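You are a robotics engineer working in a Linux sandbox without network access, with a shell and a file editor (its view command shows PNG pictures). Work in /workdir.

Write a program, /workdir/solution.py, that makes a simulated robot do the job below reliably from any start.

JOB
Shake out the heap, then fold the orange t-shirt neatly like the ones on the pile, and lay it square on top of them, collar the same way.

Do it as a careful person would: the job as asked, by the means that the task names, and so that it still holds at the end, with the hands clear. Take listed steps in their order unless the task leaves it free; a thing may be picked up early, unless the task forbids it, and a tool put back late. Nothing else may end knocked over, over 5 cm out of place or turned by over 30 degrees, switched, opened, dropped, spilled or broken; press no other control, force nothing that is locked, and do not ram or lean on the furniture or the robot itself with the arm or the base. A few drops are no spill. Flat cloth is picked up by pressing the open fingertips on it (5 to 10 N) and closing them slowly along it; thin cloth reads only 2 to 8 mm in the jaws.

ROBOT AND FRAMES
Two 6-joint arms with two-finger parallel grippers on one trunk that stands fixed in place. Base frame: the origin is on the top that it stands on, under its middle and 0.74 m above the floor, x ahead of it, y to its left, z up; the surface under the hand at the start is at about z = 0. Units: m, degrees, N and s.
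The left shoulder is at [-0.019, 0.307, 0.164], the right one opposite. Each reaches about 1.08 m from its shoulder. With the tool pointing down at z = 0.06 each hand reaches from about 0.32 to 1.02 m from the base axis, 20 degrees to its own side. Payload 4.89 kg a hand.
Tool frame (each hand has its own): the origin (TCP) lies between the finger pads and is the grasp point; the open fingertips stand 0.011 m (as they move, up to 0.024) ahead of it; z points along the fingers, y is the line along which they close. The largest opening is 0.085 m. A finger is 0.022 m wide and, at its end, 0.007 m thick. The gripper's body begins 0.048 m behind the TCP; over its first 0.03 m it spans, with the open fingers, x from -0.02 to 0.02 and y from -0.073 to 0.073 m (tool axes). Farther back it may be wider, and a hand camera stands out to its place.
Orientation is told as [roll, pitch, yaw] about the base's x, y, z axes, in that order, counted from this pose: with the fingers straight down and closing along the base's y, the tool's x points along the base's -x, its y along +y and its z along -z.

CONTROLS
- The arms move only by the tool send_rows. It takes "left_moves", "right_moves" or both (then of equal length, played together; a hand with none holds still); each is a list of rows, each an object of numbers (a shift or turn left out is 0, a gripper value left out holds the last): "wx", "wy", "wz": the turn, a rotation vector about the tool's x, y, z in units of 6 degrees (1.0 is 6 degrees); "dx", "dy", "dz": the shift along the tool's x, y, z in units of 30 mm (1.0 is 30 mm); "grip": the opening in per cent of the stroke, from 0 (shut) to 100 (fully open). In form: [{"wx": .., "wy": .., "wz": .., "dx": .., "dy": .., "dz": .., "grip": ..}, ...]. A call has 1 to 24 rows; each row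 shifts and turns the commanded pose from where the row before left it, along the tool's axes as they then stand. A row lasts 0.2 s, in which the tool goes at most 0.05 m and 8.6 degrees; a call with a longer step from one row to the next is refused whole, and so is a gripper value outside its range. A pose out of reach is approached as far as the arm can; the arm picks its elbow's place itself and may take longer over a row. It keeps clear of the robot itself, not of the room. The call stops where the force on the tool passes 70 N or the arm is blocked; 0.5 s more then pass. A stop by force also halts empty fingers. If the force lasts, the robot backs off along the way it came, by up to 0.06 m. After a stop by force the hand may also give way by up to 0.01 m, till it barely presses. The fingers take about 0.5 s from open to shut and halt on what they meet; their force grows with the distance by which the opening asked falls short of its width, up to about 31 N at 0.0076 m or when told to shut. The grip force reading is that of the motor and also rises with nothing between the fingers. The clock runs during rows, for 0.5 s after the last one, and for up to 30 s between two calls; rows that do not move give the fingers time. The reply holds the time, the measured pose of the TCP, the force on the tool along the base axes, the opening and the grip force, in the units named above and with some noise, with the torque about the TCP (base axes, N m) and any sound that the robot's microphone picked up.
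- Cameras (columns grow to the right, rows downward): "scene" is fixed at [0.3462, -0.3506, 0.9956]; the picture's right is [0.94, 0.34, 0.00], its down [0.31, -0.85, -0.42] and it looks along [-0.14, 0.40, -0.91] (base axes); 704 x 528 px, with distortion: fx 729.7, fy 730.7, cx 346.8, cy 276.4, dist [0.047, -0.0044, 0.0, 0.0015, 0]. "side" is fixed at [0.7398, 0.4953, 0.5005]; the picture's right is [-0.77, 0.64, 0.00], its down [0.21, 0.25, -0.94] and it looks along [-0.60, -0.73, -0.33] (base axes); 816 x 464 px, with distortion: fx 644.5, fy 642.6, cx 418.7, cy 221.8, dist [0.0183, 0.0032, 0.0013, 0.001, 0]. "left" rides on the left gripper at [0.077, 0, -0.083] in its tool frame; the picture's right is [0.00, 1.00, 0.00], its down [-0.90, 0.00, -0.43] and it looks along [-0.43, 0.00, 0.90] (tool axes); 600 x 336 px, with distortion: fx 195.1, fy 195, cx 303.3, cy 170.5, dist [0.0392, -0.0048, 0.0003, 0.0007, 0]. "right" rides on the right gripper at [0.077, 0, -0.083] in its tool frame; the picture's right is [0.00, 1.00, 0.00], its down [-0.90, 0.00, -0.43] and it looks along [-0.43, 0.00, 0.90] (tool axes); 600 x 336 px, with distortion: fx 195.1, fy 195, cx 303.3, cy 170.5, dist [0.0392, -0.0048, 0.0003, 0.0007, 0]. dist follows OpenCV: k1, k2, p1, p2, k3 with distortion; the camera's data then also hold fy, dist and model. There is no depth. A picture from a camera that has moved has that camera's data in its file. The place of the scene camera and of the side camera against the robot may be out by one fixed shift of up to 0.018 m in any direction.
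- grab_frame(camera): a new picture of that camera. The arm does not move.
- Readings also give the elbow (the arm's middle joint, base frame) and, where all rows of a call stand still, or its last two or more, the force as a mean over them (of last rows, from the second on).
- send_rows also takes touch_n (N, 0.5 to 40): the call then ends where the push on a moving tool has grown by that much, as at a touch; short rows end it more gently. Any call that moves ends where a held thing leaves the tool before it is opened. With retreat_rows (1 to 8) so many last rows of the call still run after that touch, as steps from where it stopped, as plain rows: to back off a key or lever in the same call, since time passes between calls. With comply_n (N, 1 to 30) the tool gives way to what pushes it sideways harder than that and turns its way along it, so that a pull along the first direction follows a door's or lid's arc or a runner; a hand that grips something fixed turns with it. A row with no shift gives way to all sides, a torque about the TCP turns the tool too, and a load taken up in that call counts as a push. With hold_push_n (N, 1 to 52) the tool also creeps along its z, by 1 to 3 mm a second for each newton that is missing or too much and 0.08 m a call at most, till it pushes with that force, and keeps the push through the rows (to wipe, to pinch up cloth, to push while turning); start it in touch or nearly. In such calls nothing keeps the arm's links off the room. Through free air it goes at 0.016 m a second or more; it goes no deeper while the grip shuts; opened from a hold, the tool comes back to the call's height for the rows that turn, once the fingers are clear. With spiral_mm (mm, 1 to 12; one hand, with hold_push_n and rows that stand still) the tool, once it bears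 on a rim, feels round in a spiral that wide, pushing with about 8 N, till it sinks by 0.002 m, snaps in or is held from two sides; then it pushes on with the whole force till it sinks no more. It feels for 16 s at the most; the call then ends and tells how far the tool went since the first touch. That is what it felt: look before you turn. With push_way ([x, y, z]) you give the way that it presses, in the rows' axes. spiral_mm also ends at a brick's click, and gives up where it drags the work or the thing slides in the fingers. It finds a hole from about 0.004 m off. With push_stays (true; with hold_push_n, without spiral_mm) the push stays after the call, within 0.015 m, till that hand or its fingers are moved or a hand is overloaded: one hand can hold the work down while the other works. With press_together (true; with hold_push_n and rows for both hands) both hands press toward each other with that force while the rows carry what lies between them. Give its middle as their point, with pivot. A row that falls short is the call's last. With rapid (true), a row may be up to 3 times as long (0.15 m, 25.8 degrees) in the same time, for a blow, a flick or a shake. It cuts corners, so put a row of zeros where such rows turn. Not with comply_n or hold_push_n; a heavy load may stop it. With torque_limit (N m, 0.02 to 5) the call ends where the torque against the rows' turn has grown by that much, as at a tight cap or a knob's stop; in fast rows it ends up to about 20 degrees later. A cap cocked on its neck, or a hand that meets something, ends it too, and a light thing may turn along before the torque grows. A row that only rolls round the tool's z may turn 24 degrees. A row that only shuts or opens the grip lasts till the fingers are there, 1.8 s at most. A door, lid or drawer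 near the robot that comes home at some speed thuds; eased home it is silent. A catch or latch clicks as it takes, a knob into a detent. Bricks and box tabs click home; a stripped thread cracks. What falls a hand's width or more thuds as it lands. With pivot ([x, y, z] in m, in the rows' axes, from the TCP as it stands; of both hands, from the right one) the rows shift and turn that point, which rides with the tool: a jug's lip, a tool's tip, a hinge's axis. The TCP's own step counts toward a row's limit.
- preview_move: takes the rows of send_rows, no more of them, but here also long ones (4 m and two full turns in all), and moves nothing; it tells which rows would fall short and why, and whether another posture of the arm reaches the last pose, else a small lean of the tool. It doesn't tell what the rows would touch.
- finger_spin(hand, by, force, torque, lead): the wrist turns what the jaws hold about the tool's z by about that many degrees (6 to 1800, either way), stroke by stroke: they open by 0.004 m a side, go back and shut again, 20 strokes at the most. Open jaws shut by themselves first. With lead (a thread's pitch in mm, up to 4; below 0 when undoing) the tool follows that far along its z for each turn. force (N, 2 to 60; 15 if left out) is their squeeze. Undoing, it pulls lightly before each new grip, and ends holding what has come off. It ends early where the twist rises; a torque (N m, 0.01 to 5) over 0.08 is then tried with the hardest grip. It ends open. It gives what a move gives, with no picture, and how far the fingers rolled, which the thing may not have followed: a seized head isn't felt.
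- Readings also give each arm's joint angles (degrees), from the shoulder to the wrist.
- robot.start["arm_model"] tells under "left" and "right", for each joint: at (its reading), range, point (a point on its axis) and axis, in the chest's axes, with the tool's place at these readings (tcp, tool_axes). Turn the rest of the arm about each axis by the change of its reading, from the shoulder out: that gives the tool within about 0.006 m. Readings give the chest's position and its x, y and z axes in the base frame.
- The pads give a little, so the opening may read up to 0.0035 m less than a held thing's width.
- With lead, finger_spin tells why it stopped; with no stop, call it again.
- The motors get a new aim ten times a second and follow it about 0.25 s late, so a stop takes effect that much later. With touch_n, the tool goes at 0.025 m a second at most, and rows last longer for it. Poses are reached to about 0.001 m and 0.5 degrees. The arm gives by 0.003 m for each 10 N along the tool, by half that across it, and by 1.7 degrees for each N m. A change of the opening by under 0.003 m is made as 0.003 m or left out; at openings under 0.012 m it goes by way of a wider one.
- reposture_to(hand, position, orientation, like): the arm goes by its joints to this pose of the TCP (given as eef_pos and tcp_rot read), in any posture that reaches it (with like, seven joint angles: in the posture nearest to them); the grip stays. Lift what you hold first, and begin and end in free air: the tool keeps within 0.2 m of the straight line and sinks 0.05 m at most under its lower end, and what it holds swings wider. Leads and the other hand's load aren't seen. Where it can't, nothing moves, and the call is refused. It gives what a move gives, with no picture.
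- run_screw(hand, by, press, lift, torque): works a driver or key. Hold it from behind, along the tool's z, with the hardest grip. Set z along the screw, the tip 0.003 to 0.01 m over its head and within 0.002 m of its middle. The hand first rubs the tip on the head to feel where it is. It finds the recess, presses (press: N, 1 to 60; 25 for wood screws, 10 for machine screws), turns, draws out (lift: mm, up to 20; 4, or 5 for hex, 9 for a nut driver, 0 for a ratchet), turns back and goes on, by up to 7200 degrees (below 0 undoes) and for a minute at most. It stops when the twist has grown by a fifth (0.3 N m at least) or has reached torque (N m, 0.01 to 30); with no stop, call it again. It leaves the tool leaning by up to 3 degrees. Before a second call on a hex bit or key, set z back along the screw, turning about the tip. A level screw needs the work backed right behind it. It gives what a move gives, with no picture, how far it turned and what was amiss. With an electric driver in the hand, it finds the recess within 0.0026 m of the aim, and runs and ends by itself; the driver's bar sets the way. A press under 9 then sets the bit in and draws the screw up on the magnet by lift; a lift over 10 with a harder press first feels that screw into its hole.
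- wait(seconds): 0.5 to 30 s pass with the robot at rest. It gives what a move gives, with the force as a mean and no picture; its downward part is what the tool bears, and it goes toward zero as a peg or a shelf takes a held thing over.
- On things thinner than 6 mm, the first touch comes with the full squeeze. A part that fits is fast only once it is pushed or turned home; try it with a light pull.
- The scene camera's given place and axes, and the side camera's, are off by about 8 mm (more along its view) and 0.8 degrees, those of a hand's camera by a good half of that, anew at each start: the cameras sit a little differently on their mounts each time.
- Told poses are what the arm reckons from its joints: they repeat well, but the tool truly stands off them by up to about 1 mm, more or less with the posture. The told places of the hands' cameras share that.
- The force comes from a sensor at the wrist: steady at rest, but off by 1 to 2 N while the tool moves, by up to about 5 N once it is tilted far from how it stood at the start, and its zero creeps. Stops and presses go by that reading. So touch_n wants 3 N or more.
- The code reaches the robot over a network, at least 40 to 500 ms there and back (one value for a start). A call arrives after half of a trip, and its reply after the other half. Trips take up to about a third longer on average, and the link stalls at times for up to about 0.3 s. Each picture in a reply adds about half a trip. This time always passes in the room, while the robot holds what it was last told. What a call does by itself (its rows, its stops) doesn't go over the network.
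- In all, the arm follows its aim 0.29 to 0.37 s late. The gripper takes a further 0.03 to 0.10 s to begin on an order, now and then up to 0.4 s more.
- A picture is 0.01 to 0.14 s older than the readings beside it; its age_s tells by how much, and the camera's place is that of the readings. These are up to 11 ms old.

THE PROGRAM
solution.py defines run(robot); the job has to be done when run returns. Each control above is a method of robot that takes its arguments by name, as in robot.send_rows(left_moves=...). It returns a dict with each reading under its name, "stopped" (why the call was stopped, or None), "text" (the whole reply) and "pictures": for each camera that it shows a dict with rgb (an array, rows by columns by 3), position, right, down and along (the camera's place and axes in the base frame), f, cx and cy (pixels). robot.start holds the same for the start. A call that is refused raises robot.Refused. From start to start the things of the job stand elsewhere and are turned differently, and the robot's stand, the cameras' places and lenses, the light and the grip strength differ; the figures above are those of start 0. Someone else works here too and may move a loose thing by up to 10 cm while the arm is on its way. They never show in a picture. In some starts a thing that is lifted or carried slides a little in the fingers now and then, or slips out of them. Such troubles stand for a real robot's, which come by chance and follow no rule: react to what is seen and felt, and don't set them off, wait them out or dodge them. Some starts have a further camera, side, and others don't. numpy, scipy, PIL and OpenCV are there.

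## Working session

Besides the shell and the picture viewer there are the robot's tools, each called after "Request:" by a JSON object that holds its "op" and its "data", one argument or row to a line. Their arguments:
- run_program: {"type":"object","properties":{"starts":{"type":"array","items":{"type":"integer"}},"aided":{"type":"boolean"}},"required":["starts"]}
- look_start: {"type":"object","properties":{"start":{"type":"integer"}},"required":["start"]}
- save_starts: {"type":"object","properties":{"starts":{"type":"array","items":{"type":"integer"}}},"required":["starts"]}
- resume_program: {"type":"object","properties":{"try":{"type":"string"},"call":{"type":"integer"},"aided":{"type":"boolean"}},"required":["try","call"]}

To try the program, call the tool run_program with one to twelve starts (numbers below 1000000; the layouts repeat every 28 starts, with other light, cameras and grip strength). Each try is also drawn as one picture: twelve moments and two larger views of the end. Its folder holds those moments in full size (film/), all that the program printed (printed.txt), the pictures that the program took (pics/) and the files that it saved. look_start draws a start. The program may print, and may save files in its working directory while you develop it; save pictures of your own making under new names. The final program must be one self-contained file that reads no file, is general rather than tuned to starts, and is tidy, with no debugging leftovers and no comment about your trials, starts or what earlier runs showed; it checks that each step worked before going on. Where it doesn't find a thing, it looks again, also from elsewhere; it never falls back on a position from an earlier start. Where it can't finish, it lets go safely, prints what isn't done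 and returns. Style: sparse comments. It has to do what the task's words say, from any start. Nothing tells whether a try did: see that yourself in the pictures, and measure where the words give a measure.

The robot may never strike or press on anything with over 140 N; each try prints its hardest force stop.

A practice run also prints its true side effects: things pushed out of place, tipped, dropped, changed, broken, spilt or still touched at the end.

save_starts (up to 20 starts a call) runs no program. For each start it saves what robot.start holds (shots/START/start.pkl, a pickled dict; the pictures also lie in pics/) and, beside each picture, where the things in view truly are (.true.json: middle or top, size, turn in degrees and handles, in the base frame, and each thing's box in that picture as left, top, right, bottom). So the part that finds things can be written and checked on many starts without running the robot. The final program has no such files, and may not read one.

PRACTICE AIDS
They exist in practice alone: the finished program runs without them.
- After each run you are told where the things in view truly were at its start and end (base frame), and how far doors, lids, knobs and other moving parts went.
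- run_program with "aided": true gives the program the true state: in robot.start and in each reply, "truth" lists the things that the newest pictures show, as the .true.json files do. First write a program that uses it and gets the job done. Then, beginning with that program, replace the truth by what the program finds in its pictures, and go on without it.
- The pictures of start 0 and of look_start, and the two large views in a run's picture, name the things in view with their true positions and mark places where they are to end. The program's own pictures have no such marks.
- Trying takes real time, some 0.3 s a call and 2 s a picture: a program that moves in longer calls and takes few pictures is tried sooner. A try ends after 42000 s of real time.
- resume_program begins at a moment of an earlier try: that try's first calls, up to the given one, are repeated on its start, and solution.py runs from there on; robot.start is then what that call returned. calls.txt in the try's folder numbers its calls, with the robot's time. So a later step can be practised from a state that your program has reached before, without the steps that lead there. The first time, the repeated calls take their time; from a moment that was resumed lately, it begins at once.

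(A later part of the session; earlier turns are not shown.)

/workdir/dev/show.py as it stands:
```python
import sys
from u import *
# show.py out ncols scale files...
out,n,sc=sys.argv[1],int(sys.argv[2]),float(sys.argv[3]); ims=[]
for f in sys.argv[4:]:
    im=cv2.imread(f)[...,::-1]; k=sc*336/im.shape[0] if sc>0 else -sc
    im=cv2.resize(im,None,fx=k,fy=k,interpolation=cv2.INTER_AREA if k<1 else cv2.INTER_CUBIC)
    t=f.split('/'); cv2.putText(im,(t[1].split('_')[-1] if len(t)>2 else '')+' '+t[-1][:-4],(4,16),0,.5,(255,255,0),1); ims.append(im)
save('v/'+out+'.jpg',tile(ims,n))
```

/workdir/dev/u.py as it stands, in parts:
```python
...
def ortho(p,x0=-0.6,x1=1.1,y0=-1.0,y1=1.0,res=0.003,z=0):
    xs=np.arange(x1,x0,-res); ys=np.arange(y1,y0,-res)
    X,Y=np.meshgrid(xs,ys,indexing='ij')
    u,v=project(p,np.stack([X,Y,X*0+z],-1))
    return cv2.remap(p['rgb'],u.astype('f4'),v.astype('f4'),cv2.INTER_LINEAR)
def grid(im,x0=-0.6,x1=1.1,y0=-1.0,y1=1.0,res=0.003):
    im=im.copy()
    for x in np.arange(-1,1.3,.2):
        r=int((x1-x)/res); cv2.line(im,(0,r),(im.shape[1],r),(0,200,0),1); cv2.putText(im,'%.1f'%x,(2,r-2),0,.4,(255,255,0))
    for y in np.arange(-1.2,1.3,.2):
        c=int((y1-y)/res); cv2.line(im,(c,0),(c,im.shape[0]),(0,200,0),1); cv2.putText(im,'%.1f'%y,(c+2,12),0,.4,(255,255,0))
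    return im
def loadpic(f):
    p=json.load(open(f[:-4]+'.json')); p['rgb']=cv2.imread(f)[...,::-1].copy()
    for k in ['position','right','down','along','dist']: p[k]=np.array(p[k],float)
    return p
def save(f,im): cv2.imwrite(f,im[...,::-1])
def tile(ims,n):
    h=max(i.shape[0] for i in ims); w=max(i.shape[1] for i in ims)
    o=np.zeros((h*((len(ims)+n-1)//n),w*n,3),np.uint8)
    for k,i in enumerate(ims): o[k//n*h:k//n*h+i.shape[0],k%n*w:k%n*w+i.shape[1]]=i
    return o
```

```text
104 send11 t=187.7 r=3174  |l 0.445 0.217 0.448 F-0.3,0.0,-0.2 o4.8 |r 0.542 0.013 0.447 F-1.1,0.2,-0.7 o3.7
105 grab_frame side
106 grab_frame left
      T [[0.617, -0.071, 0.002], [0.522, 0.239, -0.087], [0.411, 0.279, 0.236], [0.548, -0.042, 0.366]] [0.492, 0.115, 0.318] open 0.11 top 0.451
107 send14 t=191.8 r=3246  |l 0.430 -0.335 0.458 F-0.4,0.1,0.4 o4.8 |r 0.578 -0.503 0.460 F0.8,0.4,-0.5 o3.7
108 send14 t=195.2 r=3318  |l 0.644 -0.163 0.075 F-0.3,-0.7,1.0 o5.2 |r 0.796 -0.331 0.075 F-0.8,-0.9,1.8 o4.1
109 grab_frame side
110 send3 t=196.9 r=3355  |l 0.644 -0.163 0.075 F0.2,-0.2,0.4 o42.5 |r 0.795 -0.332 0.075 F-0.2,0.2,0.2 o42.9
111 send3 t=198.2 r=3374  |l 0.660 -0.150 0.200 F0.0,-0.2,0.8 o42.5 |r 0.810 -0.317 0.200 F-0.2,0.5,0.1 o42.9
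112 send16 rapid t=202.1 r=3377  |l 0.423 0.501 0.378 F0.1,0.1,0.4 o42.5 |r 0.654 -0.349 0.400 F0.6,-0.3,-0.4 o85.1
113 grab_frame right
      T [[0.675, -0.301, 0.042], [0.414, -0.169, 0.014], [0.477, -0.2, 0.008], [0.796, -0.387, 0.001]] [0.645, -0.314, 0.052] open 0.34 top 0.101
114 grab_frame side
115 grab_frame scene

start 11: the program ran to its end; ended at 186 s after 105 calls; force stops 1, the hardest at 70 N; side effects: none; picture: runs/006_start11/film.png
truly, at the start (base frame, m): orange t-shirt middle [0.22, -0.123, 0.044], its own corners (two of the hem, then the upper outer ends) [[0.28, -0.051, 0.004], [0.225, -0.144, 0.002], [0.188, 0.022, 0.012], [0.311, -0.116, 0.001]], the middle of its top edge [0.12, -0.178, 0.005], 12% lying open; folded orange t-shirt middle [0.558, -0.395, 0.029], turned -44.0 degrees; folded orange t-shirt middle [0.559, -0.388, 0.009], turned -47.0 degrees
truly, at the end (base frame, m): orange t-shirt middle [0.536, -0.347, 0.048], its own corners (two of the hem, then the upper outer ends) [[0.64, -0.183, 0.023], [0.384, -0.21, 0.003], [0.426, -0.231, 0.057], [0.655, -0.559, 0.001]], the middle of its top edge [0.589, -0.328, 0.076], 32% lying open; folded orange t-shirt middle [0.561, -0.398, 0.029], turned -46.0 degrees; folded orange t-shirt middle [0.561, -0.391, 0.009], turned -48.0 degrees
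 0.065 0.042 F0.3,-0.2,-0.2 o38.0 |r 0.337 -0.005 0.041 F-0.2,-0.4,0.1 o38.0
      X ['stops so far: 1, the hardest at 70 N']
 87 send3 t=152.6 r=2738  |l 0.536 0.065 0.143 F-0.4,-0.1,-0.2 o38.0 |r 0.337 -0.005 0.141 F0.8,0.4,-0.4 o38.0
      X ['stops so far: 1, the hardest at 70 N']
 88 send13 rapid t=156.0 r=2741  |l 0.335 -0.066 0.399 F1.6,-0.1,-0.3 o84.8 |r 0.418 -0.500 0.379 F0.2,0.3,0.0 o38.0
      X ['stops so far: 1, the hardest at 70 N']
 89 grab_frame left
      T [[0.444, -0.195, 0.011], [0.185, 0.202, 0.02], [0.166, 0.192, 0.001], [0.474, -0.158, 0.001]] [0.237, -0.088, 0.002] open 0.46 top 0.045
 90 grab_frame side
 91 send7 rapid t=158.4 r=2745  |l 0.194 0.044 0.087 F0.6,-0.1,-0.1 o70.0 |r 0.322 -0.149 0.087 F-0.1,0.0,0.0 o70.0
      X ['stops so far: 1, the hardest at 70 N']
 92 send2 t=159.6 r=2753  |l 0.195 0.043 0.026 F1.0,0.2,0.0 o70.0 |r 0.322 -0.149 0.026 F0.3,0.1,0.6 o70.0
      X ['stops so far: 1, the hardest at 70 N']
 93 send5 hold_ t=167.6 r=2949  |l 0.196 0.042 0.026 F0.7,-0.5,10.3 o6.8 |r 0.323 -0.149 0.029 F1.0,1.1,10.3 o5.2
      X ['stops so far: 1, the hardest at 70 N']
 94 send11 t=170.9 r=3011  |l 0.418 0.184 0.446 F-0.5,-1.3,-0.6 o6.0 |r 0.542 -0.003 0.444 F0.7,0.2,-0.5 o2.4
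      X ['stops so far: 1, the hardest at 70 N']
 95 grab_frame side
 96 grab_frame left
      T [[0.607, 0.02, 0.005], [0.337, 0.278, 0.027], [0.389, 0.227, 0.25], [0.588, -0.048, 0.212]] [0.431, 0.082, 0.352] open 0.14 top 0.454
 97 send14 t=175.1 r=3080  |l 0.390 -0.357 0.460 F0.5,-1.0,0.3 o6.0 |r 0.545 -0.517 0.458 F-0.9,-1.1,-0.4 o2.4
      X ['stops so far: 1, the hardest at 70 N']
 98 send15 t=178.8 r=3153  |l 0.588 -0.204 0.075 F-0.5,-1.1,1.3 o6.4 |r 0.750 -0.358 0.074 F-0.5,-1.2,0.4 o2.4
      X ['stops so far: 1, the hardest at 70 N']
 99 grab_frame side
100 send3 t=180.5 r=3186  |l 0.589 -0.204 0.074 F-0.4,0.7,0.5 o42.4 |r 0.750 -0.358 0.074 F-0.3,-0.9,-0.2 o42.4
      X ['stops so far: 1, the hardest at 70 N']
101 send3 t=181.9 r=3208  |l 0.601 -0.187 0.200 F-0.1,-1.1,-0.2 o42.4 |r 0.764 -0.344 0.200 F-0.2,-0.2,-0.5 o42.4
      X ['stops so far: 1, the hardest at 70 N']
102 send16 rapid t=185.9 r=3214  |l 0.418 0.498 0.383 F0.0,-0.2,0.0 o42.4 |r 0.610 -0.392 0.399 F0.2,-0.5,-1.0 o85.2
      X ['stops so far: 1, the hardest at 70 N']
103 grab_frame right
      T [[0.64, -0.183, 0.023], [0.384, -0.21, 0.003], [0.426, -0.231, 0.057], [0.655, -0.559, 0.001]] [0.589, -0.328, 0.076] open 0.32 top 0.103
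104 grab_frame side
105 grab_frame scene

start 16: the program ran to its end; ended at 246 s after 113 calls; force stops 0; side effects: none; picture: runs/006_start16/film.png
truly, at the start (base frame, m): orange t-shirt middle [0.22, -0.123, 0.044], its own corners (two of the hem, then the upper outer ends) [[0.28, -0.051, 0.004], [0.225, -0.144, 0.002], [0.188, 0.022, 0.012], [0.311, -0.116, 0.001]], the middle of its top edge [0.12, -0.178, 0.005], 12% lying open; folded orange t-shirt middle [0.607, -0.373, 0.029], turned -34.0 degrees; folded orange t-shirt middle [0.601, -0.364, 0.009], turned -36.0 degrees
truly, at the end (base frame, m): orange t-shirt middle [0.634, -0.351, 0.059], its own corners (two of the hem, then the upper outer ends) [[0.729, -0.276, 0.06], [0.63, -0.439, 0.053], [0.569, -0.207, 0.055], [0.706, -0.332, 0.04]], the middle of its top edge [0.675, -0.326, 0.074], 22% lying open; folded orange t-shirt middle [0.607, -0.373, 0.029], turned -34.0 degrees; folded orange t-shirt middle [0.601, -0.364, 0.009], turned -36.0 degrees
-0.059, 0.002] open 0.37 top 0.054
 89 grab_frame side
side {'left': (0.335, 0.217), 'right': (0.13, 0.26699999999999996)}
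 90 send5 rapid t=192.2 r=3703  |l 0.606 -0.118 0.079 F-0.1,-0.7,0.5 o70.0 |r 0.439 -0.243 0.082 F-0.4,0.1,0.8 o70.0
 91 send2 t=193.4 r=3708  |l 0.609 -0.118 0.021 F-0.1,0.2,0.1 o70.0 |r 0.439 -0.244 0.021 F-0.6,0.1,1.7 o70.0
 92 send7 hold_ t=201.2 r=3807  |l 0.610 -0.118 0.024 F-0.5,0.7,5.7 o0.0 |r 0.440 -0.245 0.028 F-0.1,2.2,6.2 o5.3
 93 send12 t=204.6 r=3853  |l 0.543 0.033 0.040 F0.2,-0.4,-0.1 o0.0 |r 0.336 -0.001 0.040 F0.4,-1.0,6.4 o4.8
 94 send3 t=206.7 r=3887  |l 0.543 0.033 0.040 F0.4,-0.3,0.0 o38.1 |r 0.336 -0.001 0.040 F0.1,0.0,1.9 o38.5
 95 send3 t=208.1 r=3906  |l 0.544 0.032 0.140 F-0.2,-0.9,-0.3 o38.1 |r 0.336 -0.002 0.139 F-0.5,-0.1,-0.2 o38.7
 96 send13 rapid t=211.6 r=3913  |l 0.336 -0.065 0.400 F0.2,0.5,-0.4 o84.7 |r 0.418 -0.500 0.379 F0.1,0.3,0.5 o38.7
 97 grab_frame left
      T [[0.301, -0.076, 0.032], [0.284, -0.042, 0.034], [0.244, 0.032, 0.044], [0.288, -0.033, 0.045]] [0.221, -0.077, 0.002] open 0.26 top 0.063
 98 grab_frame side
 99 send7 rapid t=214.6 r=3918  |l 0.202 0.070 0.086 F0.0,-0.2,0.4 o70.8 |r 0.293 -0.143 0.086 F0.0,-0.1,0.3 o70.8
100 send2 t=216.5 r=3937  |l 0.204 0.070 0.027 F0.3,0.3,0.6 o70.8 |r 0.295 -0.140 0.027 F0.8,1.3,7.4 o70.8
101 send7 hold_ t=224.7 r=4083  |l 0.204 0.069 0.030 F1.5,-0.9,5.3 o7.7 |r 0.294 -0.141 0.036 F-1.1,0.2,6.9 o7.7
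102 send11 t=227.8 r=4135  |l 0.445 0.171 0.449 F0.1,-0.3,-0.3 o7.7 |r 0.535 -0.036 0.449 F-0.9,0.2,-1.3 o6.8
103 grab_frame side
104 grab_frame left
      T [[0.523, 0.02, 0.431], [0.564, 0.097, 0.072], [0.502, 0.153, 0.427], [0.56, 0.077, 0.35]] [0.485, 0.028, 0.346] open 0.08 top 0.465
105 send14 t=232.7 r=4205  |l 0.442 -0.365 0.458 F1.0,-0.4,-0.3 o7.3 |r 0.617 -0.497 0.458 F0.3,1.1,0.4 o6.4
106 send15 t=236.5 r=4271  |l 0.604 -0.179 0.077 F-1.5,-2.4,4.4 o7.7 |r 0.788 -0.303 0.075 F-1.0,-0.8,3.8 o6.4
107 grab_frame side
108 send3 t=239.3 r=4330  |l 0.604 -0.179 0.077 F0.9,0.2,1.1 o42.5 |r 0.787 -0.303 0.074 F1.1,0.4,1.8 o42.5
109 send3 t=240.8 r=4352  |l 0.614 -0.163 0.197 F0.6,0.3,-0.3 o42.5 |r 0.801 -0.287 0.201 F-0.4,0.7,0.6 o42.5
110 send16 rapid t=244.8 r=4361  |l 0.421 0.500 0.379 F0.2,-0.4,0.3 o42.5 |r 0.659 -0.369 0.399 F0.0,0.2,0.6 o85.1
111 grab_frame right
      T [[0.729, -0.276, 0.06], [0.63, -0.439, 0.053], [0.569, -0.207, 0.055], [0.706, -0.332, 0.04]] [0.675, -0.326, 0.074] open 0.22 top 0.1
112 grab_frame side
113 grab_frame scene

start 22: the program crashed; ended at 126 s after 75 calls; force stops 0; side effects: none; picture: runs/006_start22/film.png
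truly, at the start (base frame, m): orange t-shirt middle [0.22, -0.123, 0.044], its own corners (two of the hem, then the upper outer ends) [[0.28, -0.051, 0.004], [0.225, -0.144, 0.002], [0.188, 0.022, 0.012], [0.311, -0.116, 0.001]], the middle of its top edge [0.12, -0.178, 0.005], 12% lying open; folded orange t-shirt middle [0.575, -0.382, 0.029], turned -51.0 degrees; folded orange t-shirt middle [0.579, -0.379, 0.009], turned -54.0 degrees
truly, at the end (base frame, m): orange t-shirt middle [0.314, 0.021, 0.007], its own corners (two of the hem, then the upper outer ends) [[0.344, -0.224, 0.026], [0.138, 0.184, 0.017], [0.115, 0.177, 0.02], [0.331, -0.218, 0.024]], the middle of its top edge [0.171, -0.042, 0.002], 50% lying open
71 0.039 F0.7,0.4,0.4 o4.0 |r 0.339 -0.200 0.040 F0.5,0.3,0.5 o4.4
 70 send6 t=118.8 r=2521  |l 0.166 0.172 0.150 F0.3,0.0,-0.3 o43.1 |r 0.338 -0.201 0.150 F-0.2,0.1,0.3 o42.5
 71 send11 rapid t=121.7 r=2523  |l 0.336 -0.065 0.400 F0.2,0.1,0.1 o85.1 |r 0.421 -0.499 0.380 F-0.5,0.0,0.7 o42.5
 72 grab_frame left
      T [[0.344, -0.224, 0.026], [0.138, 0.184, 0.017], [0.115, 0.177, 0.02], [0.331, -0.218, 0.024]] [0.171, -0.042, 0.002] open 0.5 top 0.037
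 73 grab_frame side
O [ 0.17368421 -0.0473163   0.        ] e 26.789299658301694
{'left': (array([0.3704173 , 0.30630792, 0.        ]), array([ 0.89267001,  0.45071084, -0.        ])), 'right': (array([0.16488441, 0.2585457 , 0.        ]), array([-0.89267001, -0.45071084,  0.        ]))} {'left': 47, 'right': 67}
side {'left': (0.345, 0.22699999999999998), 'right': (0.16, 0.252)}
 74 send10 rapid t=125.9 r=2529 stopped in row 10 (left hand): the arm was blocked (arm near the other arm); the commanded pose is now the measured one |l 0.439 0.276 0.132 F-0.3,0.7,0.2 o55.2 |r 0.271 0.201 0.150 F0.1,0.5,0.3 o55.2
      X ['stops so far: 1', 'stopped in row 10 (left hand): the arm was blocked (arm near the other arm); the commanded pose is now the measured one']
Traceback (most recent call last):
  File "solution.py", line 630, in run
    try: Exp(robot).run()
         ~~~~~~~~~~~~~~^^
  File "solution.py", line 617, in run
    s.pinch({h:(O+x*e+sd*y*wl,e*rig.arm[h].side) for h,(x,y) in g.items()},push=None)
    ~~~~~~~^^^^^^^^^^^^^^^^^^^^^^^^^^^^^^^^^^^^^^^^^^^^^^^^^^^^^^^^^^^^^^^^^^^^^^^^^^
  File "solution.py", line 506, in pinch
    rig.travel({h:(p+.06*UP,R) for h,(p,R) in poses.items()}); rig.glide(poses,speed=.2); rig.send()
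                                                                                          ~~~~~~~~^^
  File "solution.py", line 229, in send
    self._read(self.robot.send_rows(**moves, **options))
               ~~~~~~~~~~~~~~~~~~~~^^^^^^^^^^^^^^^^^^^^
  File "solution.py", line 428, in f
    q=getattr(s.r,name)(**kw); s.n+=1
Refused: row 1 steps farther than a row can; nothing moved

start 24: the program ran to its end; ended at 186 s after 106 calls; force stops 0; side effects: none; picture: runs/006_start24/film.png
truly, at the start (base frame, m): orange t-shirt middle [0.22, -0.123, 0.044], its own corners (two of the hem, then the upper outer ends) [[0.28, -0.051, 0.004], [0.225, -0.144, 0.002], [0.188, 0.022, 0.012], [0.311, -0.116, 0.001]], the middle of its top edge [0.12, -0.178, 0.005], 12% lying open; folded orange t-shirt middle [0.577, -0.398, 0.029], turned -35.0 degrees; folded orange t-shirt middle [0.57, -0.388, 0.009], turned -37.0 degrees
truly, at the end (base frame, m): orange t-shirt middle [0.589, -0.345, 0.055], its own corners (two of the hem, then the upper outer ends) [[0.662, -0.263, 0.044], [0.565, -0.27, 0.045], [0.545, -0.256, 0.044], [0.661, -0.342, 0.069]], the middle of its top edge [0.632, -0.354, 0.068], 24% lying open; folded orange t-shirt middle [0.577, -0.398, 0.029], turned -35.0 degrees; folded orange t-shirt middle [0.57, -0.388, 0.009], turned -37.0 degrees
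 -0.048, 0.002] open 0.39 top 0.067
 82 grab_frame side
side {'left': (0.335, 0.217), 'right': (0.13, 0.26699999999999996)}
 83 send5 rapid t=135.6 r=2661  |l 0.637 -0.084 0.083 F0.9,0.4,0.6 o54.9 |r 0.477 -0.220 0.084 F-0.3,-0.5,0.6 o55.2
 84 send2 t=136.7 r=2669  |l 0.637 -0.084 0.024 F0.0,0.1,0.8 o54.9 |r 0.477 -0.220 0.024 F0.4,-0.6,2.1 o55.2
 85 send7 hold_ t=144.0 r=2825  |l 0.637 -0.084 0.024 F-0.4,0.5,5.0 o0.0 |r 0.477 -0.220 0.028 F-1.4,-0.3,5.1 o2.5
 86 send12 t=147.2 r=2889  |l 0.565 0.063 0.040 F0.5,-0.6,0.1 o0.0 |r 0.358 0.017 0.040 F-0.1,-0.9,3.8 o2.5
 87 send3 t=148.8 r=2929  |l 0.565 0.063 0.040 F0.8,-0.5,0.2 o38.1 |r 0.357 0.016 0.041 F0.2,-0.4,2.0 o38.4
 88 send3 t=150.2 r=2954  |l 0.565 0.063 0.141 F0.8,-0.4,-0.3 o38.1 |r 0.358 0.015 0.140 F0.3,0.6,-0.1 o38.4
 89 send13 rapid t=153.6 r=2962  |l 0.336 -0.066 0.399 F0.0,-0.3,0.5 o85.3 |r 0.420 -0.499 0.381 F0.9,-0.1,1.4 o38.4
 90 grab_frame left
      T [[0.357, -0.054, 0.033], [0.302, -0.01, 0.011], [0.314, 0.097, 0.029], [0.334, -0.071, 0.021]] [0.241, -0.052, 0.002] open 0.27 top 0.062
 91 grab_frame side
 92 send7 rapid t=155.9 r=2966  |l 0.221 0.081 0.087 F1.1,0.1,0.5 o70.1 |r 0.325 -0.127 0.084 F0.7,0.2,0.8 o70.4
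 93 send2 t=157.7 r=2996  |l 0.224 0.080 0.026 F0.7,0.1,4.2 o70.4 |r 0.326 -0.125 0.028 F0.2,0.6,7.1 o70.1
 94 send7 hold_ t=165.4 r=3204  |l 0.223 0.080 0.031 F0.9,-1.3,5.2 o7.7 |r 0.326 -0.125 0.031 F-0.2,-0.1,5.0 o8.1
 95 send11 t=168.4 r=3278  |l 0.463 0.196 0.447 F0.7,-0.7,-0.5 o6.8 |r 0.562 -0.006 0.447 F1.0,1.5,-1.3 o7.7
 96 grab_frame side
 97 grab_frame left
      T [[0.647, 0.085, -0.091], [0.628, 0.159, -0.072], [0.497, 0.205, 0.325], [0.536, 0.058, 0.356]] [0.505, 0.064, 0.333] open 0.12 top 0.46
 98 send15 t=173.6 r=3396  |l 0.414 -0.388 0.458 F1.3,1.6,0.0 o6.8 |r 0.591 -0.522 0.460 F-1.0,-1.3,0.1 o7.7
 99 send15 t=177.4 r=3475  |l 0.576 -0.202 0.077 F-0.9,-2.1,4.1 o6.8 |r 0.761 -0.332 0.075 F-1.0,-0.4,2.7 o7.7
100 grab_frame side
101 send3 t=180.3 r=3529  |l 0.577 -0.202 0.077 F0.8,0.2,0.6 o42.8 |r 0.761 -0.333 0.074 F0.0,0.0,1.4 o42.5
102 send3 t=181.7 r=3546  |l 0.588 -0.187 0.199 F0.8,-0.2,-0.1 o42.8 |r 0.772 -0.315 0.201 F0.6,0.0,0.4 o42.5
103 send17 rapid t=185.8 r=3551  |l 0.419 0.499 0.380 F0.4,0.0,0.2 o42.8 |r 0.629 -0.396 0.399 F0.1,0.6,1.1 o85.3
104 grab_frame right
      T [[0.662, -0.263, 0.044], [0.565, -0.27, 0.045], [0.545, -0.256, 0.044], [0.661, -0.342, 0.069]] [0.632, -0.354, 0.068] open 0.24 top 0.105
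105 grab_frame side
106 grab_frame scene

start 26: the program ran to its end; ended at 208 s after 94 calls; force stops 1, the hardest at 70 N; side effects: none; picture: runs/006_start26/film.png
truly, at the start (base frame, m): orange t-shirt middle [0.22, -0.052, 0.044], its own corners (two of the hem, then the upper outer ends) [[0.28, 0.02, 0.004], [0.225, -0.073, 0.002], [0.188, 0.093, 0.012], [0.311, -0.046, 0.001]], the middle of its top edge [0.12, -0.108, 0.005], 12% lying open; folded orange t-shirt middle [0.578, -0.254, 0.029], turned -33.0 degrees; folded orange t-shirt middle [0.572, -0.246, 0.009], turned -35.0 degrees
truly, at the end (base frame, m): orange t-shirt middle [0.37, 0.038, 0.011], its own corners (two of the hem, then the upper outer ends) [[0.41, -0.18, 0.01], [0.215, 0.241, 0.014], [0.166, 0.166, 0.022], [0.363, -0.221, 0.018]], the middle of its top edge [0.27, -0.027, 0.002], 48% lying open; folded orange t-shirt middle [0.583, -0.237, 0.029], turned -26.0 degrees; folded orange t-shirt middle [0.581, -0.236, 0.009], turned -29.0 degrees
8 0.042 F-0.1,0.6,0.0 o0.0 |r 0.388 0.037 0.038 F-0.7,0.5,0.5 o0.0
 86 send3 t=187.4 r=3429  |l 0.553 0.168 0.042 F-0.2,0.5,0.1 o38.0 |r 0.388 0.037 0.038 F-0.7,0.7,0.4 o38.0
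 87 send3 t=189.1 r=3433  |l 0.552 0.169 0.141 F-0.1,1.0,-0.5 o38.0 |r 0.388 0.037 0.138 F-0.1,0.8,-0.2 o38.0
 88 send12 rapid t=192.7 r=3436  |l 0.381 -0.044 0.401 F-0.8,-0.4,-0.4 o85.1 |r 0.419 -0.500 0.380 F-0.1,0.4,-0.3 o38.0
 89 grab_frame left
      T [[0.411, -0.182, 0.01], [0.215, 0.241, 0.014], [0.166, 0.166, 0.022], [0.363, -0.221, 0.018]] [0.271, -0.027, 0.002] open 0.49 top 0.069
 90 grab_frame side
side {'left': (0.335, 0.217), 'right': (0.13, 0.26699999999999996)}
 91 send6 rapid t=196.5 r=3441  |l 0.664 -0.076 0.083 F-0.3,0.1,0.2 o55.3 |r 0.500 -0.209 0.085 F-0.4,0.0,0.0 o54.7
 92 send2 t=197.9 r=3450 stopped in row 2 (right hand): the force on the tool passed its limit at 70 N (the readings are from after the stop); the commanded pose is now the measured one |l 0.666 -0.077 0.058 F0.0,-0.2,-0.5 o55.3 |r 0.501 -0.208 0.058 F-0.6,-0.3,0.2 o54.7
      X ['stops so far: 1, the hardest at 70 N', 'stopped in row 2 (right hand): the force on the tool passed its limit at 70 N (the readings are from after the stop); the commanded pose is now the measured one']
 93 send7 hold_ t=206.2 r=3502  |l 0.666 -0.078 0.059 F1.4,-2.6,7.0 o0.0 |r 0.501 -0.208 0.060 F-1.4,0.0,6.4 o0.0
      X ['stops so far: 1, the hardest at 70 N']
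 94 send12 t=207.8 r=3512 stopped in row 3 (left hand): the held thing left the tool; the commanded pose is now the measured one |l 0.656 -0.056 0.067 F-0.4,-0.1,-0.9 o0.0 |r 0.486 -0.178 0.092 F-0.6,0.1,-0.4 o0.0
      X ['stops so far: 1, the hardest at 70 N', 'stopped in row 3 (left hand): the held thing left the tool; the commanded pose is now the measured one']
Traceback (most recent call last):
  File "solution.py", line 630, in run
    try: Exp(robot).run()
         ~~~~~~~~~~~~~~^^
  File "solution.py", line 618, in run
    s.go(*[{h:at(O+x*e+sd*(wf+(y-wf)*np.cos(t))*wl,.03+.012*t/np.pi+.75*(y-wf)*np.sin(t)) for h,(x,y) in g.items()} for t in np.linspace(0,np.pi,7)[1:]],speed=.16)
    ~~~~^^^^^^^^^^^^^^^^^^^^^^^^^^^^^^^^^^^^^^^^^^^^^^^^^^^^^^^^^^^^^^^^^^^^^^^^^^^^^^^^^^^^^^^^^^^^^^^^^^^^^^^^^^^^^^^^^^^^^^^^^^^^^^^^^^^^^^^^^^^^^^^^^^^^^^^^^^^
  File "solution.py", line 478, in go
    if st: raise Failed(st)
           ^^^^^^^^^^^^^^^^
<run_path>.Failed: stopped in row 3 (left hand): the held thing left the tool; the commanded pose is now the measured one
```

```bash
cd /workdir
cp solution.py dev/sol_006.py; ls runs/006_start24 runs/006_start24/pics | head -90 | tr '\n' ' '; cut -c1-190 runs/006_start24/printed.txt | head -135
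```

```text
runs/006_start24: calls.txt film film.png pics printed.txt solution.py  runs/006_start24/pics: 000_left.json 000_left.png 000_right.json 000_right.png 000_scene.json 000_scene.png 000_side.json 000_side.png 002_left.json 002_left.png 003_right.json 003_right.png 013_right.json 013_right.png 014_side.json 014_side.png 026_side.json 026_side.png 027_left.json 027_left.png 029_left.json 029_left.png 030_right.json 030_right.png 031_side.json 031_side.png 036_right.json 036_right.png 037_side.json 037_side.png 056_side.json 056_side.png 057_left.json 057_left.png 060_left.json 060_left.png 061_right.json 061_right.png 062_side.json 062_side.png 067_left.json 067_left.png 068_side.json 068_side.png 075_side.json 075_side.png 076_left.json 076_left.png 078_left.json 078_left.png 079_right.json 079_right.png 081_side.json 081_side.png 083_left.json 083_left.png 084_right.json 084_right.png 085_side.json 085_side.png 090_left.json 090_left.png 091_side.json 091_side.png 101_left.json 101_left.png 102_side.json 102_side.png 113_left.json 113_left.png 114_side.json 114_side.png 120_side.json 120_side.png 121_left.json 121_left.png 125_side.json 125_side.png 129_right.json 129_right.png 130_side.json layout 24 {'first': 'sleeve', 'width': 55, 'inset': 0.018, 'push': 5, 'sinset': 0.018, 'wf': 0.135, 'fw': 70, 'finset': 0.022, 'drag': 0.08, 'rows': 5}
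  1 send4 rapid t=1.5 r=1  |l 0.360 0.201 0.450 F0.5,0.4,0.5 o85.3 |r 0.359 -0.201 0.449 F-1.0,-0.6,0.7 o85.3
  2 grab_frame left
      T [[0.28, -0.051, 0.004], [0.225, -0.144, 0.002], [0.188, 0.022, 0.012], [0.311, -0.116, 0.001]] [0.12, -0.178, 0.005] open 0.12 top 0.144
  3 grab_frame right
      T [[0.28, -0.051, 0.004], [0.225, -0.144, 0.002], [0.188, 0.022, 0.012], [0.311, -0.116, 0.001]] [0.12, -0.178, 0.005] open 0.12 top 0.144
  4 send9 rapid t=4.3 r=5  |l 0.184 0.009 0.081 F0.6,0.7,1.7 o70.4 |r 0.419 -0.499 0.378 F0.1,0.2,1.0 o85.3
  5 send2 t=5.4 r=32  |l 0.188 0.006 0.022 F-1.4,0.8,6.9 o71.3 |r 0.419 -0.499 0.378 F0.2,0.5,0.9 o85.3
  6 send7 hold_ t=13.1 r=335  |l 0.190 0.007 0.032 F0.6,-0.1,5.2 o6.8 |r 0.419 -0.499 0.378 F0.2,0.4,0.9 o85.3
  7 send22 rapid t=18.5 r=456  |l 0.298 -0.040 0.839 F2.4,2.1,-0.5 o4.7 |r 0.419 -0.499 0.378 F0.0,0.3,0.9 o85.3
  8 send23 rapid t=24.6 r=585  |l 0.568 0.346 0.239 F-0.1,0.8,-0.1 o4.3 |r 0.280 -0.057 0.399 F-0.3,-1.2,1.5 o85.3
  9 grab_frame right
      T [[0.296, -0.22, 0.018], [0.299, 0.079, 0.005], [0.566, 0.347, 0.226], [0.172, -0.047, 0.001]] [0.447, 0.195, 0.001] open 0.33 top 0.24
 10 grab_frame side
tip [ 0.294      -0.21545455] [-0.22268331 -0.97489084  0.        ]
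 11 send4 rapid t=26.4 r=629  |l 0.568 0.346 0.239 F0.2,0.7,-0.2 o4.3 |r 0.298 -0.197 0.085 F0.4,0.1,0.8 o55.2
 12 send2 t=27.4 r=653  |l 0.568 0.346 0.239 F-0.3,1.0,0.0 o4.3 |r 0.298 -0.199 0.025 F0.3,0.2,2.8 o55.2
 13 send7 hold_ t=31.1 r=735  |l 0.568 0.346 0.239 F-0.4,0.7,-0.2 o4.3 |r 0.298 -0.199 0.028 F0.6,0.1,4.0 o4.3
apart 0.6437620445475175
 14 send9 rapid t=34.1 r=803  |l 0.361 0.302 0.621 F0.6,-0.8,-1.6 o4.3 |r 0.361 -0.339 0.619 F0.3,1.5,-0.8 o4.0
 15 send3 t=36.2 r=842  |l 0.359 0.302 0.620 F0.7,-0.7,-1.0 o4.3 |r 0.360 -0.342 0.620 F0.9,0.4,0.1 o4.0
stretch 0.644 0.00
 16 send3 t=37.5 r=867  |l 0.360 0.317 0.620 F0.8,-1.5,-0.5 o4.3 |r 0.360 -0.356 0.620 F0.4,2.2,-0.1 o4.0
stretch 0.674 1.30
 17 send1 t=38.4 r=884  |l 0.360 0.297 0.620 F0.3,-0.3,-1.2 o4.3 |r 0.360 -0.337 0.619 F0.4,0.3,-0.6 o4.0
 18 send12 rapid t=41.5 r=943  |l 0.359 0.297 0.620 F1.0,-0.3,-0.9 o4.3 |r 0.360 -0.337 0.620 F0.5,0.7,-0.2 o4.0
 19 grab_frame side
 20 grab_frame left
      T [[0.363, -0.334, 0.612], [0.38, -0.06, 0.261], [0.362, 0.293, 0.608], [0.37, -0.154, 0.129]] [0.389, 0.196, 0.265] open 0.15 top 0.622
 21 send13 t=45.1 r=1022  |l 0.529 0.296 0.280 F0.2,-0.1,0.0 o4.3 |r 0.530 -0.336 0.281 F-0.2,0.3,0.6 o4.0
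 22 grab_frame left
      T [[0.53, -0.334, 0.272], [0.458, -0.069, 0.002], [0.53, 0.293, 0.268], [0.233, -0.134, 0.001]] [0.384, 0.211, 0.002] open 0.39 top 0.281
 23 grab_frame right
      T [[0.53, -0.334, 0.272], [0.458, -0.069, 0.002], [0.53, 0.293, 0.268], [0.233, -0.134, 0.001]] [0.384, 0.211, 0.002] open 0.38 top 0.281
 24 grab_frame side
 25 send6 t=47.4 r=1076  |l 0.530 0.280 0.251 F0.2,0.8,0.2 o4.3 |r 0.430 -0.190 0.101 F-0.5,-0.9,1.2 o4.0
 26 send7 t=49.9 r=1131  |l 0.530 0.280 0.251 F0.1,0.9,-0.1 o4.3 |r 0.429 -0.190 0.221 F0.3,-0.1,0.1 o59.2
 27 send4 rapid t=51.4 r=1163  |l 0.530 0.280 0.251 F0.9,0.2,0.6 o4.3 |r 0.284 0.028 0.399 F-0.4,-1.3,0.9 o85.3
 28 grab_frame right
      T [[0.394, -0.278, 0.002], [0.452, -0.048, 0.002], [0.53, 0.276, 0.238], [0.241, -0.133, 0.001]] [0.377, 0.22, 0.002] open 0.41 top 0.251
 29 grab_frame side
 30 send6 rapid t=53.5 r=1211  |l 0.530 0.279 0.251 F0.5,0.5,0.5 o4.3 |r 0.258 -0.117 0.085 F0.1,-0.1,1.1 o55.2
 31 send2 t=54.6 r=1235  |l 0.530 0.280 0.251 F0.7,0.5,0.2 o4.3 |r 0.261 -0.119 0.023 F-0.2,-0.9,1.0 o55.2
 32 send7 hold_ t=58.3 r=1320  |l 0.530 0.280 0.251 F0.8,-0.1,0.2 o4.3 |r 0.261 -0.119 0.026 F0.7,1.1,6.0 o3.1
apart 0.5307901091768761
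 33 send9 rapid t=60.9 r=1385  |l 0.359 0.190 0.620 F0.3,0.4,-0.6 o4.3 |r 0.363 -0.226 0.618 F-0.1,0.7,-0.6 o3.1
 34 send3 t=62.2 r=1411  |l 0.361 0.190 0.620 F0.4,0.8,-0.5 o4.3 |r 0.360 -0.230 0.620 F-0.1,0.8,-0.6 o3.1
stretch 0.420 0.00
 35 send3 t=63.5 r=1436  |l 0.360 0.206 0.620 F0.9,-0.2,-0.5 o4.3 |r 0.360 -0.244 0.620 F1.0,1.2,0.2 o3.1
stretch 0.450 0.70
 36 send3 t=64.7 r=1463  |l 0.360 0.220 0.620 F0.8,-0.2,-0.9 o4.3 |r 0.360 -0.261 0.621 F1.0,0.8,-0.3 o3.1
stretch 0.480 0.50
 37 send3 t=66.0 r=1489  |l 0.360 0.235 0.620 F1.0,0.0,-1.1 o4.3 |r 0.361 -0.275 0.619 F-0.1,1.0,-0.1 o3.1
stretch 0.510 0.50
 38 send3 t=67.3 r=1515  |l 0.360 0.250 0.620 F1.1,-0.6,-0.3 o4.3 |r 0.360 -0.289 0.620 F-0.1,1.1,-1.1 o3.1
stretch 0.540 0.85
 39 send3 t=68.6 r=1542  |l 0.360 0.265 0.620 F0.7,-0.5,-1.1 o4.3 |r 0.360 -0.305 0.620 F0.7,1.2,-0.4 o3.1
stretch 0.570 0.85
 40 send3 t=69.8 r=1571  |l 0.360 0.280 0.620 F0.6,-0.7,-1.0 o4.3 |r 0.359 -0.320 0.620 F0.2,1.2,0.2 o3.1
stretch 0.600 0.95
 41 send3 t=71.1 r=1600  |l 0.360 0.294 0.620 F0.5,-2.0,-0.6 o4.3 |r 0.360 -0.335 0.620 F-0.1,2.7,-0.3 o3.1
stretch 0.630 2.35
 42 send1 t=72.2 r=1623  |l 0.360 0.276 0.620 F0.9,-0.9,-1.1 o4.3 |r 0.360 -0.315 0.620 F0.2,0.8,0.3 o3.1
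 43 send12 rapid t=75.3 r=1690  |l 0.361 0.275 0.619 F0.4,0.0,-1.7 o4.3 |r 0.359 -0.315 0.620 F0.7,1.3,-1.3 o3.1
 44 grab_frame side
 45 grab_frame left
      T [[0.377, -0.218, 0.079], [0.351, 0.245, 0.111], [0.363, 0.27, 0.608], [0.365, -0.313, 0.595]] [0.349, -0.019, 0.445] open 0.13 top 0.622
 46 send12 t=78.7 r=1771  |l 0.529 0.275 0.330 F-0.4,0.0,0.0 o4.3 |r 0.532 -0.314 0.331 F-0.1,0.6,0.5 o3.1
 47 grab_frame left
      T [[0.271, -0.217, 0.002], [0.289, 0.255, 0.002], [0.53, 0.271, 0.318], [0.533, -0.314, 0.306]] [0.512, -0.018, 0.161] open 0.42 top 0.331
 48 grab_frame right
      T [[0.271, -0.217, 0.002], [0.289, 0.255, 0.002], [0.53, 0.271, 0.318], [0.533, -0.314, 0.306]] [0.508, -0.018, 0.162] open 0.42 top 0.331
 49 grab_frame side
 50 send7 t=81.2 r=1843  |l 0.449 0.111 0.100 F0.3,0.4,0.8 o4.3 |r 0.449 -0.150 0.101 F-0.6,-0.5,1.2 o3.1
 51 send6 t=83.5 r=1898  |l 0.450 0.130 0.221 F0.7,0.4,0.0 o59.5 |r 0.450 -0.170 0.220 F-0.1,0.3,-0.1 o59.5
 52 send10 rapid t=86.2 r=1900  |l 0.282 -0.069 0.400 F-0.1,0.8,0.5 o85.3 |r 0.421 -0.500 0.380 F-0.6,0.2,0.7 o59.5
 53 grab_frame left
      T [[0.271, -0.217, 0.002], [0.29, 0.255, 0.002], [0.472, 0.101, 0.042], [0.463, -0.151, 0.07]] [0.492, -0.012, 0.017] open 0.39 top 0.094
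 54 grab_frame side
 55 send5 rapid t=88.3 r=1904  |l 0.303 0.234 0.086 F0.0,0.6,-0.1 o55.2 |r 0.290 -0.195 0.086 F0.4,-0.4,0.7 o54.9
 56 send2 t=89.4 r=1914  |l 0.307 0.233 0.024 F0.2,0.7,1.0 o55.2 |r 0.290 -0.196 0.024 F-0.2,0.1,1.0 o54.9
 57 send7 hold_ t=93.0 r=2004  |l 0.307 0.233 0.026 F0.8,-0.7,5.5 o3.1 |r 0.290 -0.195 0.027 F0.3,1.7,3.9 o4.3
 58 send23 rapid t=98.5 r=2121  |l 0.247 0.207 0.739 F1.7,0.7,-0.5 o3.1 |r 0.419 -0.161 0.738 F1.1,0.8,-0.9 o4.3
 59 grab_frame side
 60 grab_frame left
      T [[0.443, -0.178, 0.715], [0.244, 0.216, 0.717], [0.28, 0.219, 0.172], [0.454, -0.196, 0.22]] [0.367, -0.012, 0.092] open 0.11 top 0.739
 61 send19 t=103.5 r=2218  |l 0.561 0.357 0.202 F-0.2,0.4,0.8 o3.1 |r 0.733 -0.015 0.201 F-0.1,-0.2,0.9 o4.3
 62 grab_frame left
      T [[0.744, -0.04, 0.178], [0.55, 0.372, 0.188], [0.169, 0.187, 0.001], [0.372, -0.233, 0.026]] [0.246, -0.049, 0.002] open 0.73 top 0.201
 63 grab_frame right
      T [[0.744, -0.04, 0.178], [0.55, 0.372, 0.188], [0.169, 0.187, 0.001], [0.372, -0.233, 0.026]] [0.246, -0.049, 0.002] open 0.73 top 0.201
 64 grab_frame side
 65 send4 t=105.4 r=2255  |l 0.423 0.292 0.281 F-0.1,0.8,0.7 o3.1 |r 0.597 -0.080 0.280 F0.1,0.1,0.2 o4.3
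 66 grab_frame left
      T [[0.609, -0.105, 0.258], [0.412, 0.307, 0.268], [0.169, 0.187, 0.001], [0.373, -0.233, 0.026]] [0.246, -0.049, 0.002] open 0.54 top 0.281
 67 grab_frame right
      T [[0.609, -0.105, 0.258], [0.412, 0.307, 0.268], [0.169, 0.187, 0.001], [0.373, -0.233, 0.026]] [0.246, -0.049, 0.002] open 0.54 top 0.281
 68 grab_frame side
neck at 0.09474037203917411
 69 send7 t=107.9 r=2307  |l 0.224 0.199 0.040 F0.7,1.7,0.7 o3.1 |r 0.398 -0.172 0.040 F-0.4,-0.4,2.2 o4.3
 70 send6 t=110.0 r=2342  |l 0.225 0.198 0.150 F0.5,1.0,0.4 o42.5 |r 0.398 -0.172 0.150 F0.2,0.0,-0.1 o42.5
 71 send11 rapid t=113.1 r=2345  |l 0.336 -0.066 0.400 F0.5,0.4,1.0 o85.3 |r 0.420 -0.499 0.381 F0.2,0.5,0.6 o42.5
 72 grab_frame left
      T [[0.402, -0.203, 0.014], [0.197, 0.208, 0.016], [0.169, 0.187, 0.001], [0.371, -0.236, 0.027]] [0.246, -0.049, 0.002] open 0.52 top 0.044
 73 grab_frame side
O [ 0.24104424 -0.03906431  0.        ] e 26.509261730724038
side {'left': (0.335, 0.217), 'right': (0.13, 0.26699999999999996)}
 74 send10 rapid t=117.3 r=2350  |l 0.444 0.305 0.085 F0.7,0.7,0.8 o55.2 |r 0.237 0.258 0.085 F0.3,0.6,0.6 o55.2
 75 send2 t=119.3 r=2375  |l 0.443 0.305 0.024 F-0.4,-0.2,0.3 o55.2 |r 0.239 0.258 0.025 F0.1,0.3,3.0 o55.2
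 76 send7 hold_ t=122.7 r=2463  |l 0.443 0.305 0.014 F0.0,0.1,1.1 o0.0 |r 0.239 0.258 0.029 F1.9,0.3,4.9 o4.0
 77 send14 t=127.4 r=2593  |l 0.517 0.159 0.042 F0.4,0.7,0.2 o0.0 |r 0.356 0.022 0.040 F0.0,0.8,4.6 o4.0
 78 send3 t=128.9 r=2625  |l 0.517 0.159 0.042 F0.6,0.6,0.4 o38.1 |r 0.356 0.022 0.040 F0.2,0.4,0.9 o38.1
 79 send3 t=130.2 r=2649  |l 0.516 0.159 0.141 F0.8,0.3,-0.4 o38.1 |r 0.355 0.022 0.139 F0.0,0.3,0.3 o38.1
 80 send12 rapid t=133.5 r=2658  |l 0.337 -0.066 0.400 F0.1,0.1,1.0 o84.9 |r 0.420 -0.500 0.380 F0.3,0.3,1.0 o38.1
 81 grab_frame left
      T [[0.398, -0.192, 0.014], [0.306, -0.011, 0.008], [0.313, 0.091, 0.032], [0.373, -0.232, 0.026]] [0.239, -0.048, 0.002] open 0.39 top 0.067
 82 grab_frame side
side {'left': (0.335, 0.217), 'right': (0.13, 0.26699999999999996)}
 83 send5 rapid t=135.6 r=2661  |l 0.637 -0.084 0.083 F0.9,0.4,0.6 o54.9 |r 0.477 -0.220 0.084 F-0.3,-0.5,0.6 o55.2
 84 send2 t=136.7 r=2669  |l 0.637 -0.084 0.024 F0.0,0.1,0.8 o54.9 |r 0.477 -0.220 0.024 F0.4,-0.6,2.1 o55.2
 85 send7 hold_ t=144.0 r=2825  |l 0.637 -0.084 0.024 F-0.4,0.5,5.0 o0.0 |r 0.477 -0.220 0.028 F-1.4,-0.3,5.1 o2.5
 86 send12 t=147.2 r=2889  |l 0.565 0.063 0.040 F0.5,-0.6,0.1 o0.0 |r 0.358 0.017 0.040 F-0.1,-0.9,3.8 o2.5
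 87 send3 t=148.8 r=2929  |l 0.565 0.063 0.040 F0.8,-0.5,0.2 o38.1 |r 0.357 0.016 0.041 F0.2,-0.4,2.0 o38.4
 88 send3 t=150.2 r=2954  |l 0.565 0.063 0.141 F0.8,-0.4,-0.3 o38.1 |r 0.358 0.015 0.140 F0.3,0.6,-0.1 o38.4
 89 send13 rapid t=153.6 r=2962  |l 0.336 -0.066 0.399 F0.0,-0.3,0.5 o85.3 |r 0.420 -0.499 0.381 F0.9,-0.1,1.4 o38.4
 90 grab_frame left
      T [[0.357, -0.054, 0.033], [0.302, -0.01, 0.011], [0.314, 0.097, 0.029], [0.334, -0.071, 0.021]] [0.241, -0.052, 0.002] open 0.27 top 0.062
 91 grab_frame side
 92 send7 rapid t=155.9 r=2966  |l 0.221 0.081 0.087 F1.1,0.1,0.5 o70.1 |r 0.325 -0.127 0.084 F0.7,0.2,0.8 o70.4
 93 send2 t=157.7 r=2996  |l 0.224 0.080 0.026 F0.7,0.1,4.2 o70.4 |r 0.326 -0.125 0.028 F0.2,0.6,7.1 o70.1
 94 send7 hold_ t=165.4 r=3204  |l 0.223 0.080 0.031 F0.9,-1.3,5.2 o7.7 |r 0.326 -0.125 0.031 F-0.2,-0.1,5.0 o8.1
 95 send11 t=168.4 r=3278  |l 0.463 0.196 0.447 F0.7,-0.7,-0.5 o6.8 |r 0.562 -0.006 0.447 F1.0,1.5,-1.3 o7.7
 96 grab_frame side
 97 grab_frame left
      T [[0.647, 0.085, -0.091], [0.628, 0.159, -0.072], [0.497, 0.205, 0.325], [0.536, 0.058, 0.356]] [0.505, 0.064, 0.333] open 0.12 top 0.46
```

View /workdir/runs/006_start24/film.png

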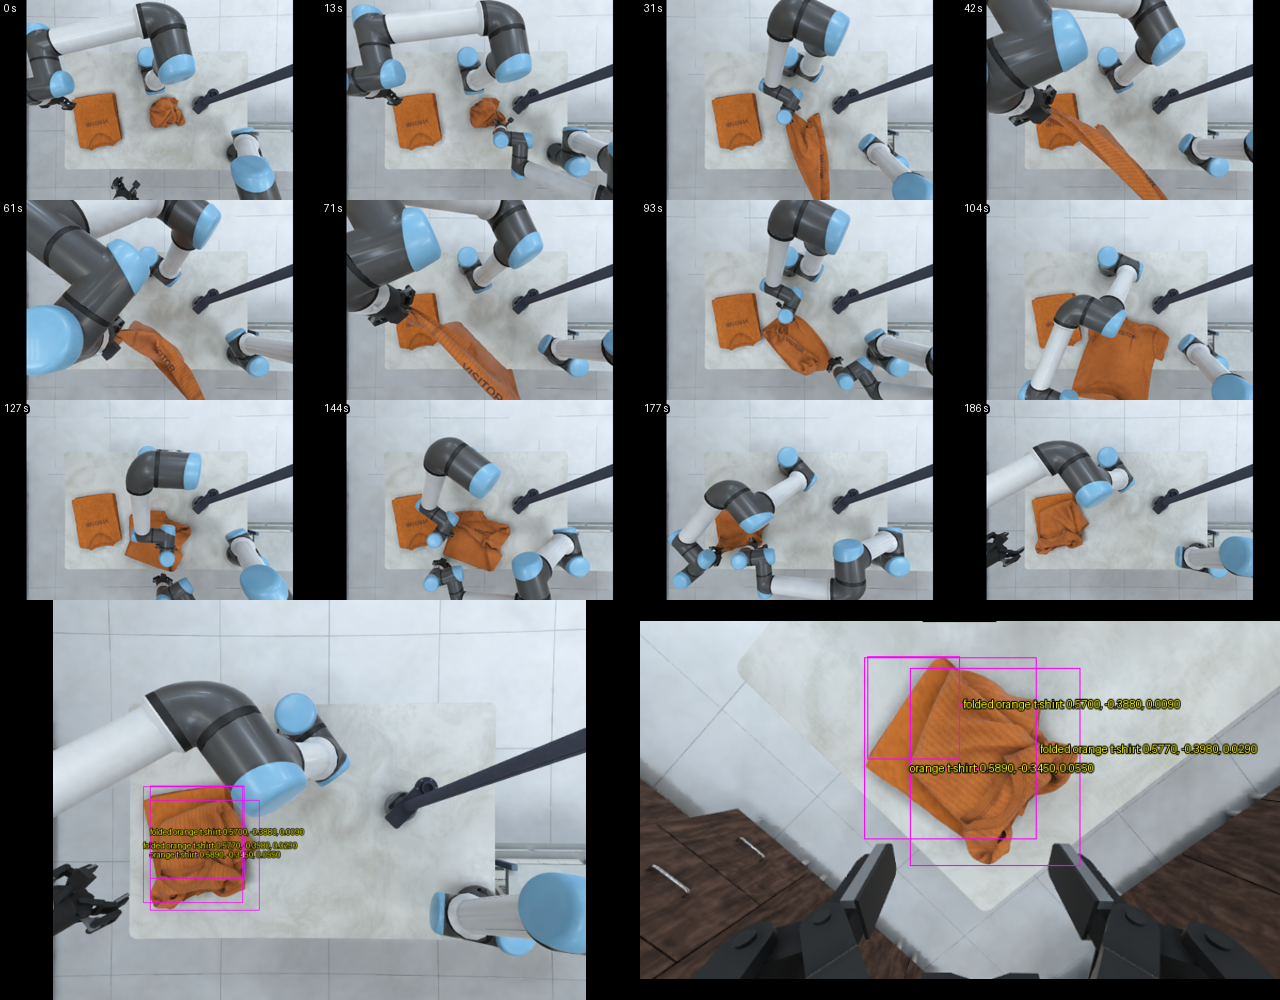

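```bash
cd /workdir && p=runs/006_start24/pics; python3 dev/show.py a 3 1.1 $p/013_right.png $p/026_side.png $p/031_side.png $p/036_right.png $p/056_side.png $p/062_side.png $p/067_left.png $p/075_side.png $p/076_left.png $p/078_left.png $p/079_right.png $p/081_side.png $p/083_left.png $p/090_left.png $p/091_side.png
```

```text
(no output)
```

View /workdir/v/a.jpg

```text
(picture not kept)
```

```bash
cd /workdir && cat > dev/stage.py <<'E'
import sys,glob,re,os
from u import *
# stage.py out run starts(comma) cam idx... : ortho views of the idx-th (from end if negative) picture of cam
out,run,starts,cam=sys.argv[1:5]; idx=[int(i) for i in sys.argv[5:]]; ims=[]
for s in starts.split(','):
    fs=sorted(f for c in cam.split(',') for f in glob.glob(f'runs/{run}_start{s}/pics/*_{c}.png'))
    for i in idx:
        try: f=fs[i]
        except IndexError: ims.append(np.zeros((10,10,3),np.uint8)); continue
        a=dict(x0=-.05,x1=.85,y0=-.6,y1=.45,res=.0025)
        im=grid(ortho(loadpic(f),z=.005,**a),**a); cv2.putText(im,s+' '+os.path.basename(f)[:-4],(40,30),0,.6,(255,0,0),2); ims.append(im)
save('v/'+out+'.jpg',tile(ims,len(idx) if len(idx)>2 else 4))
E
python3 dev/stage.py a 006 1,5,8,9,16 left -4 -3 -2
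```

```text
(no output)
```

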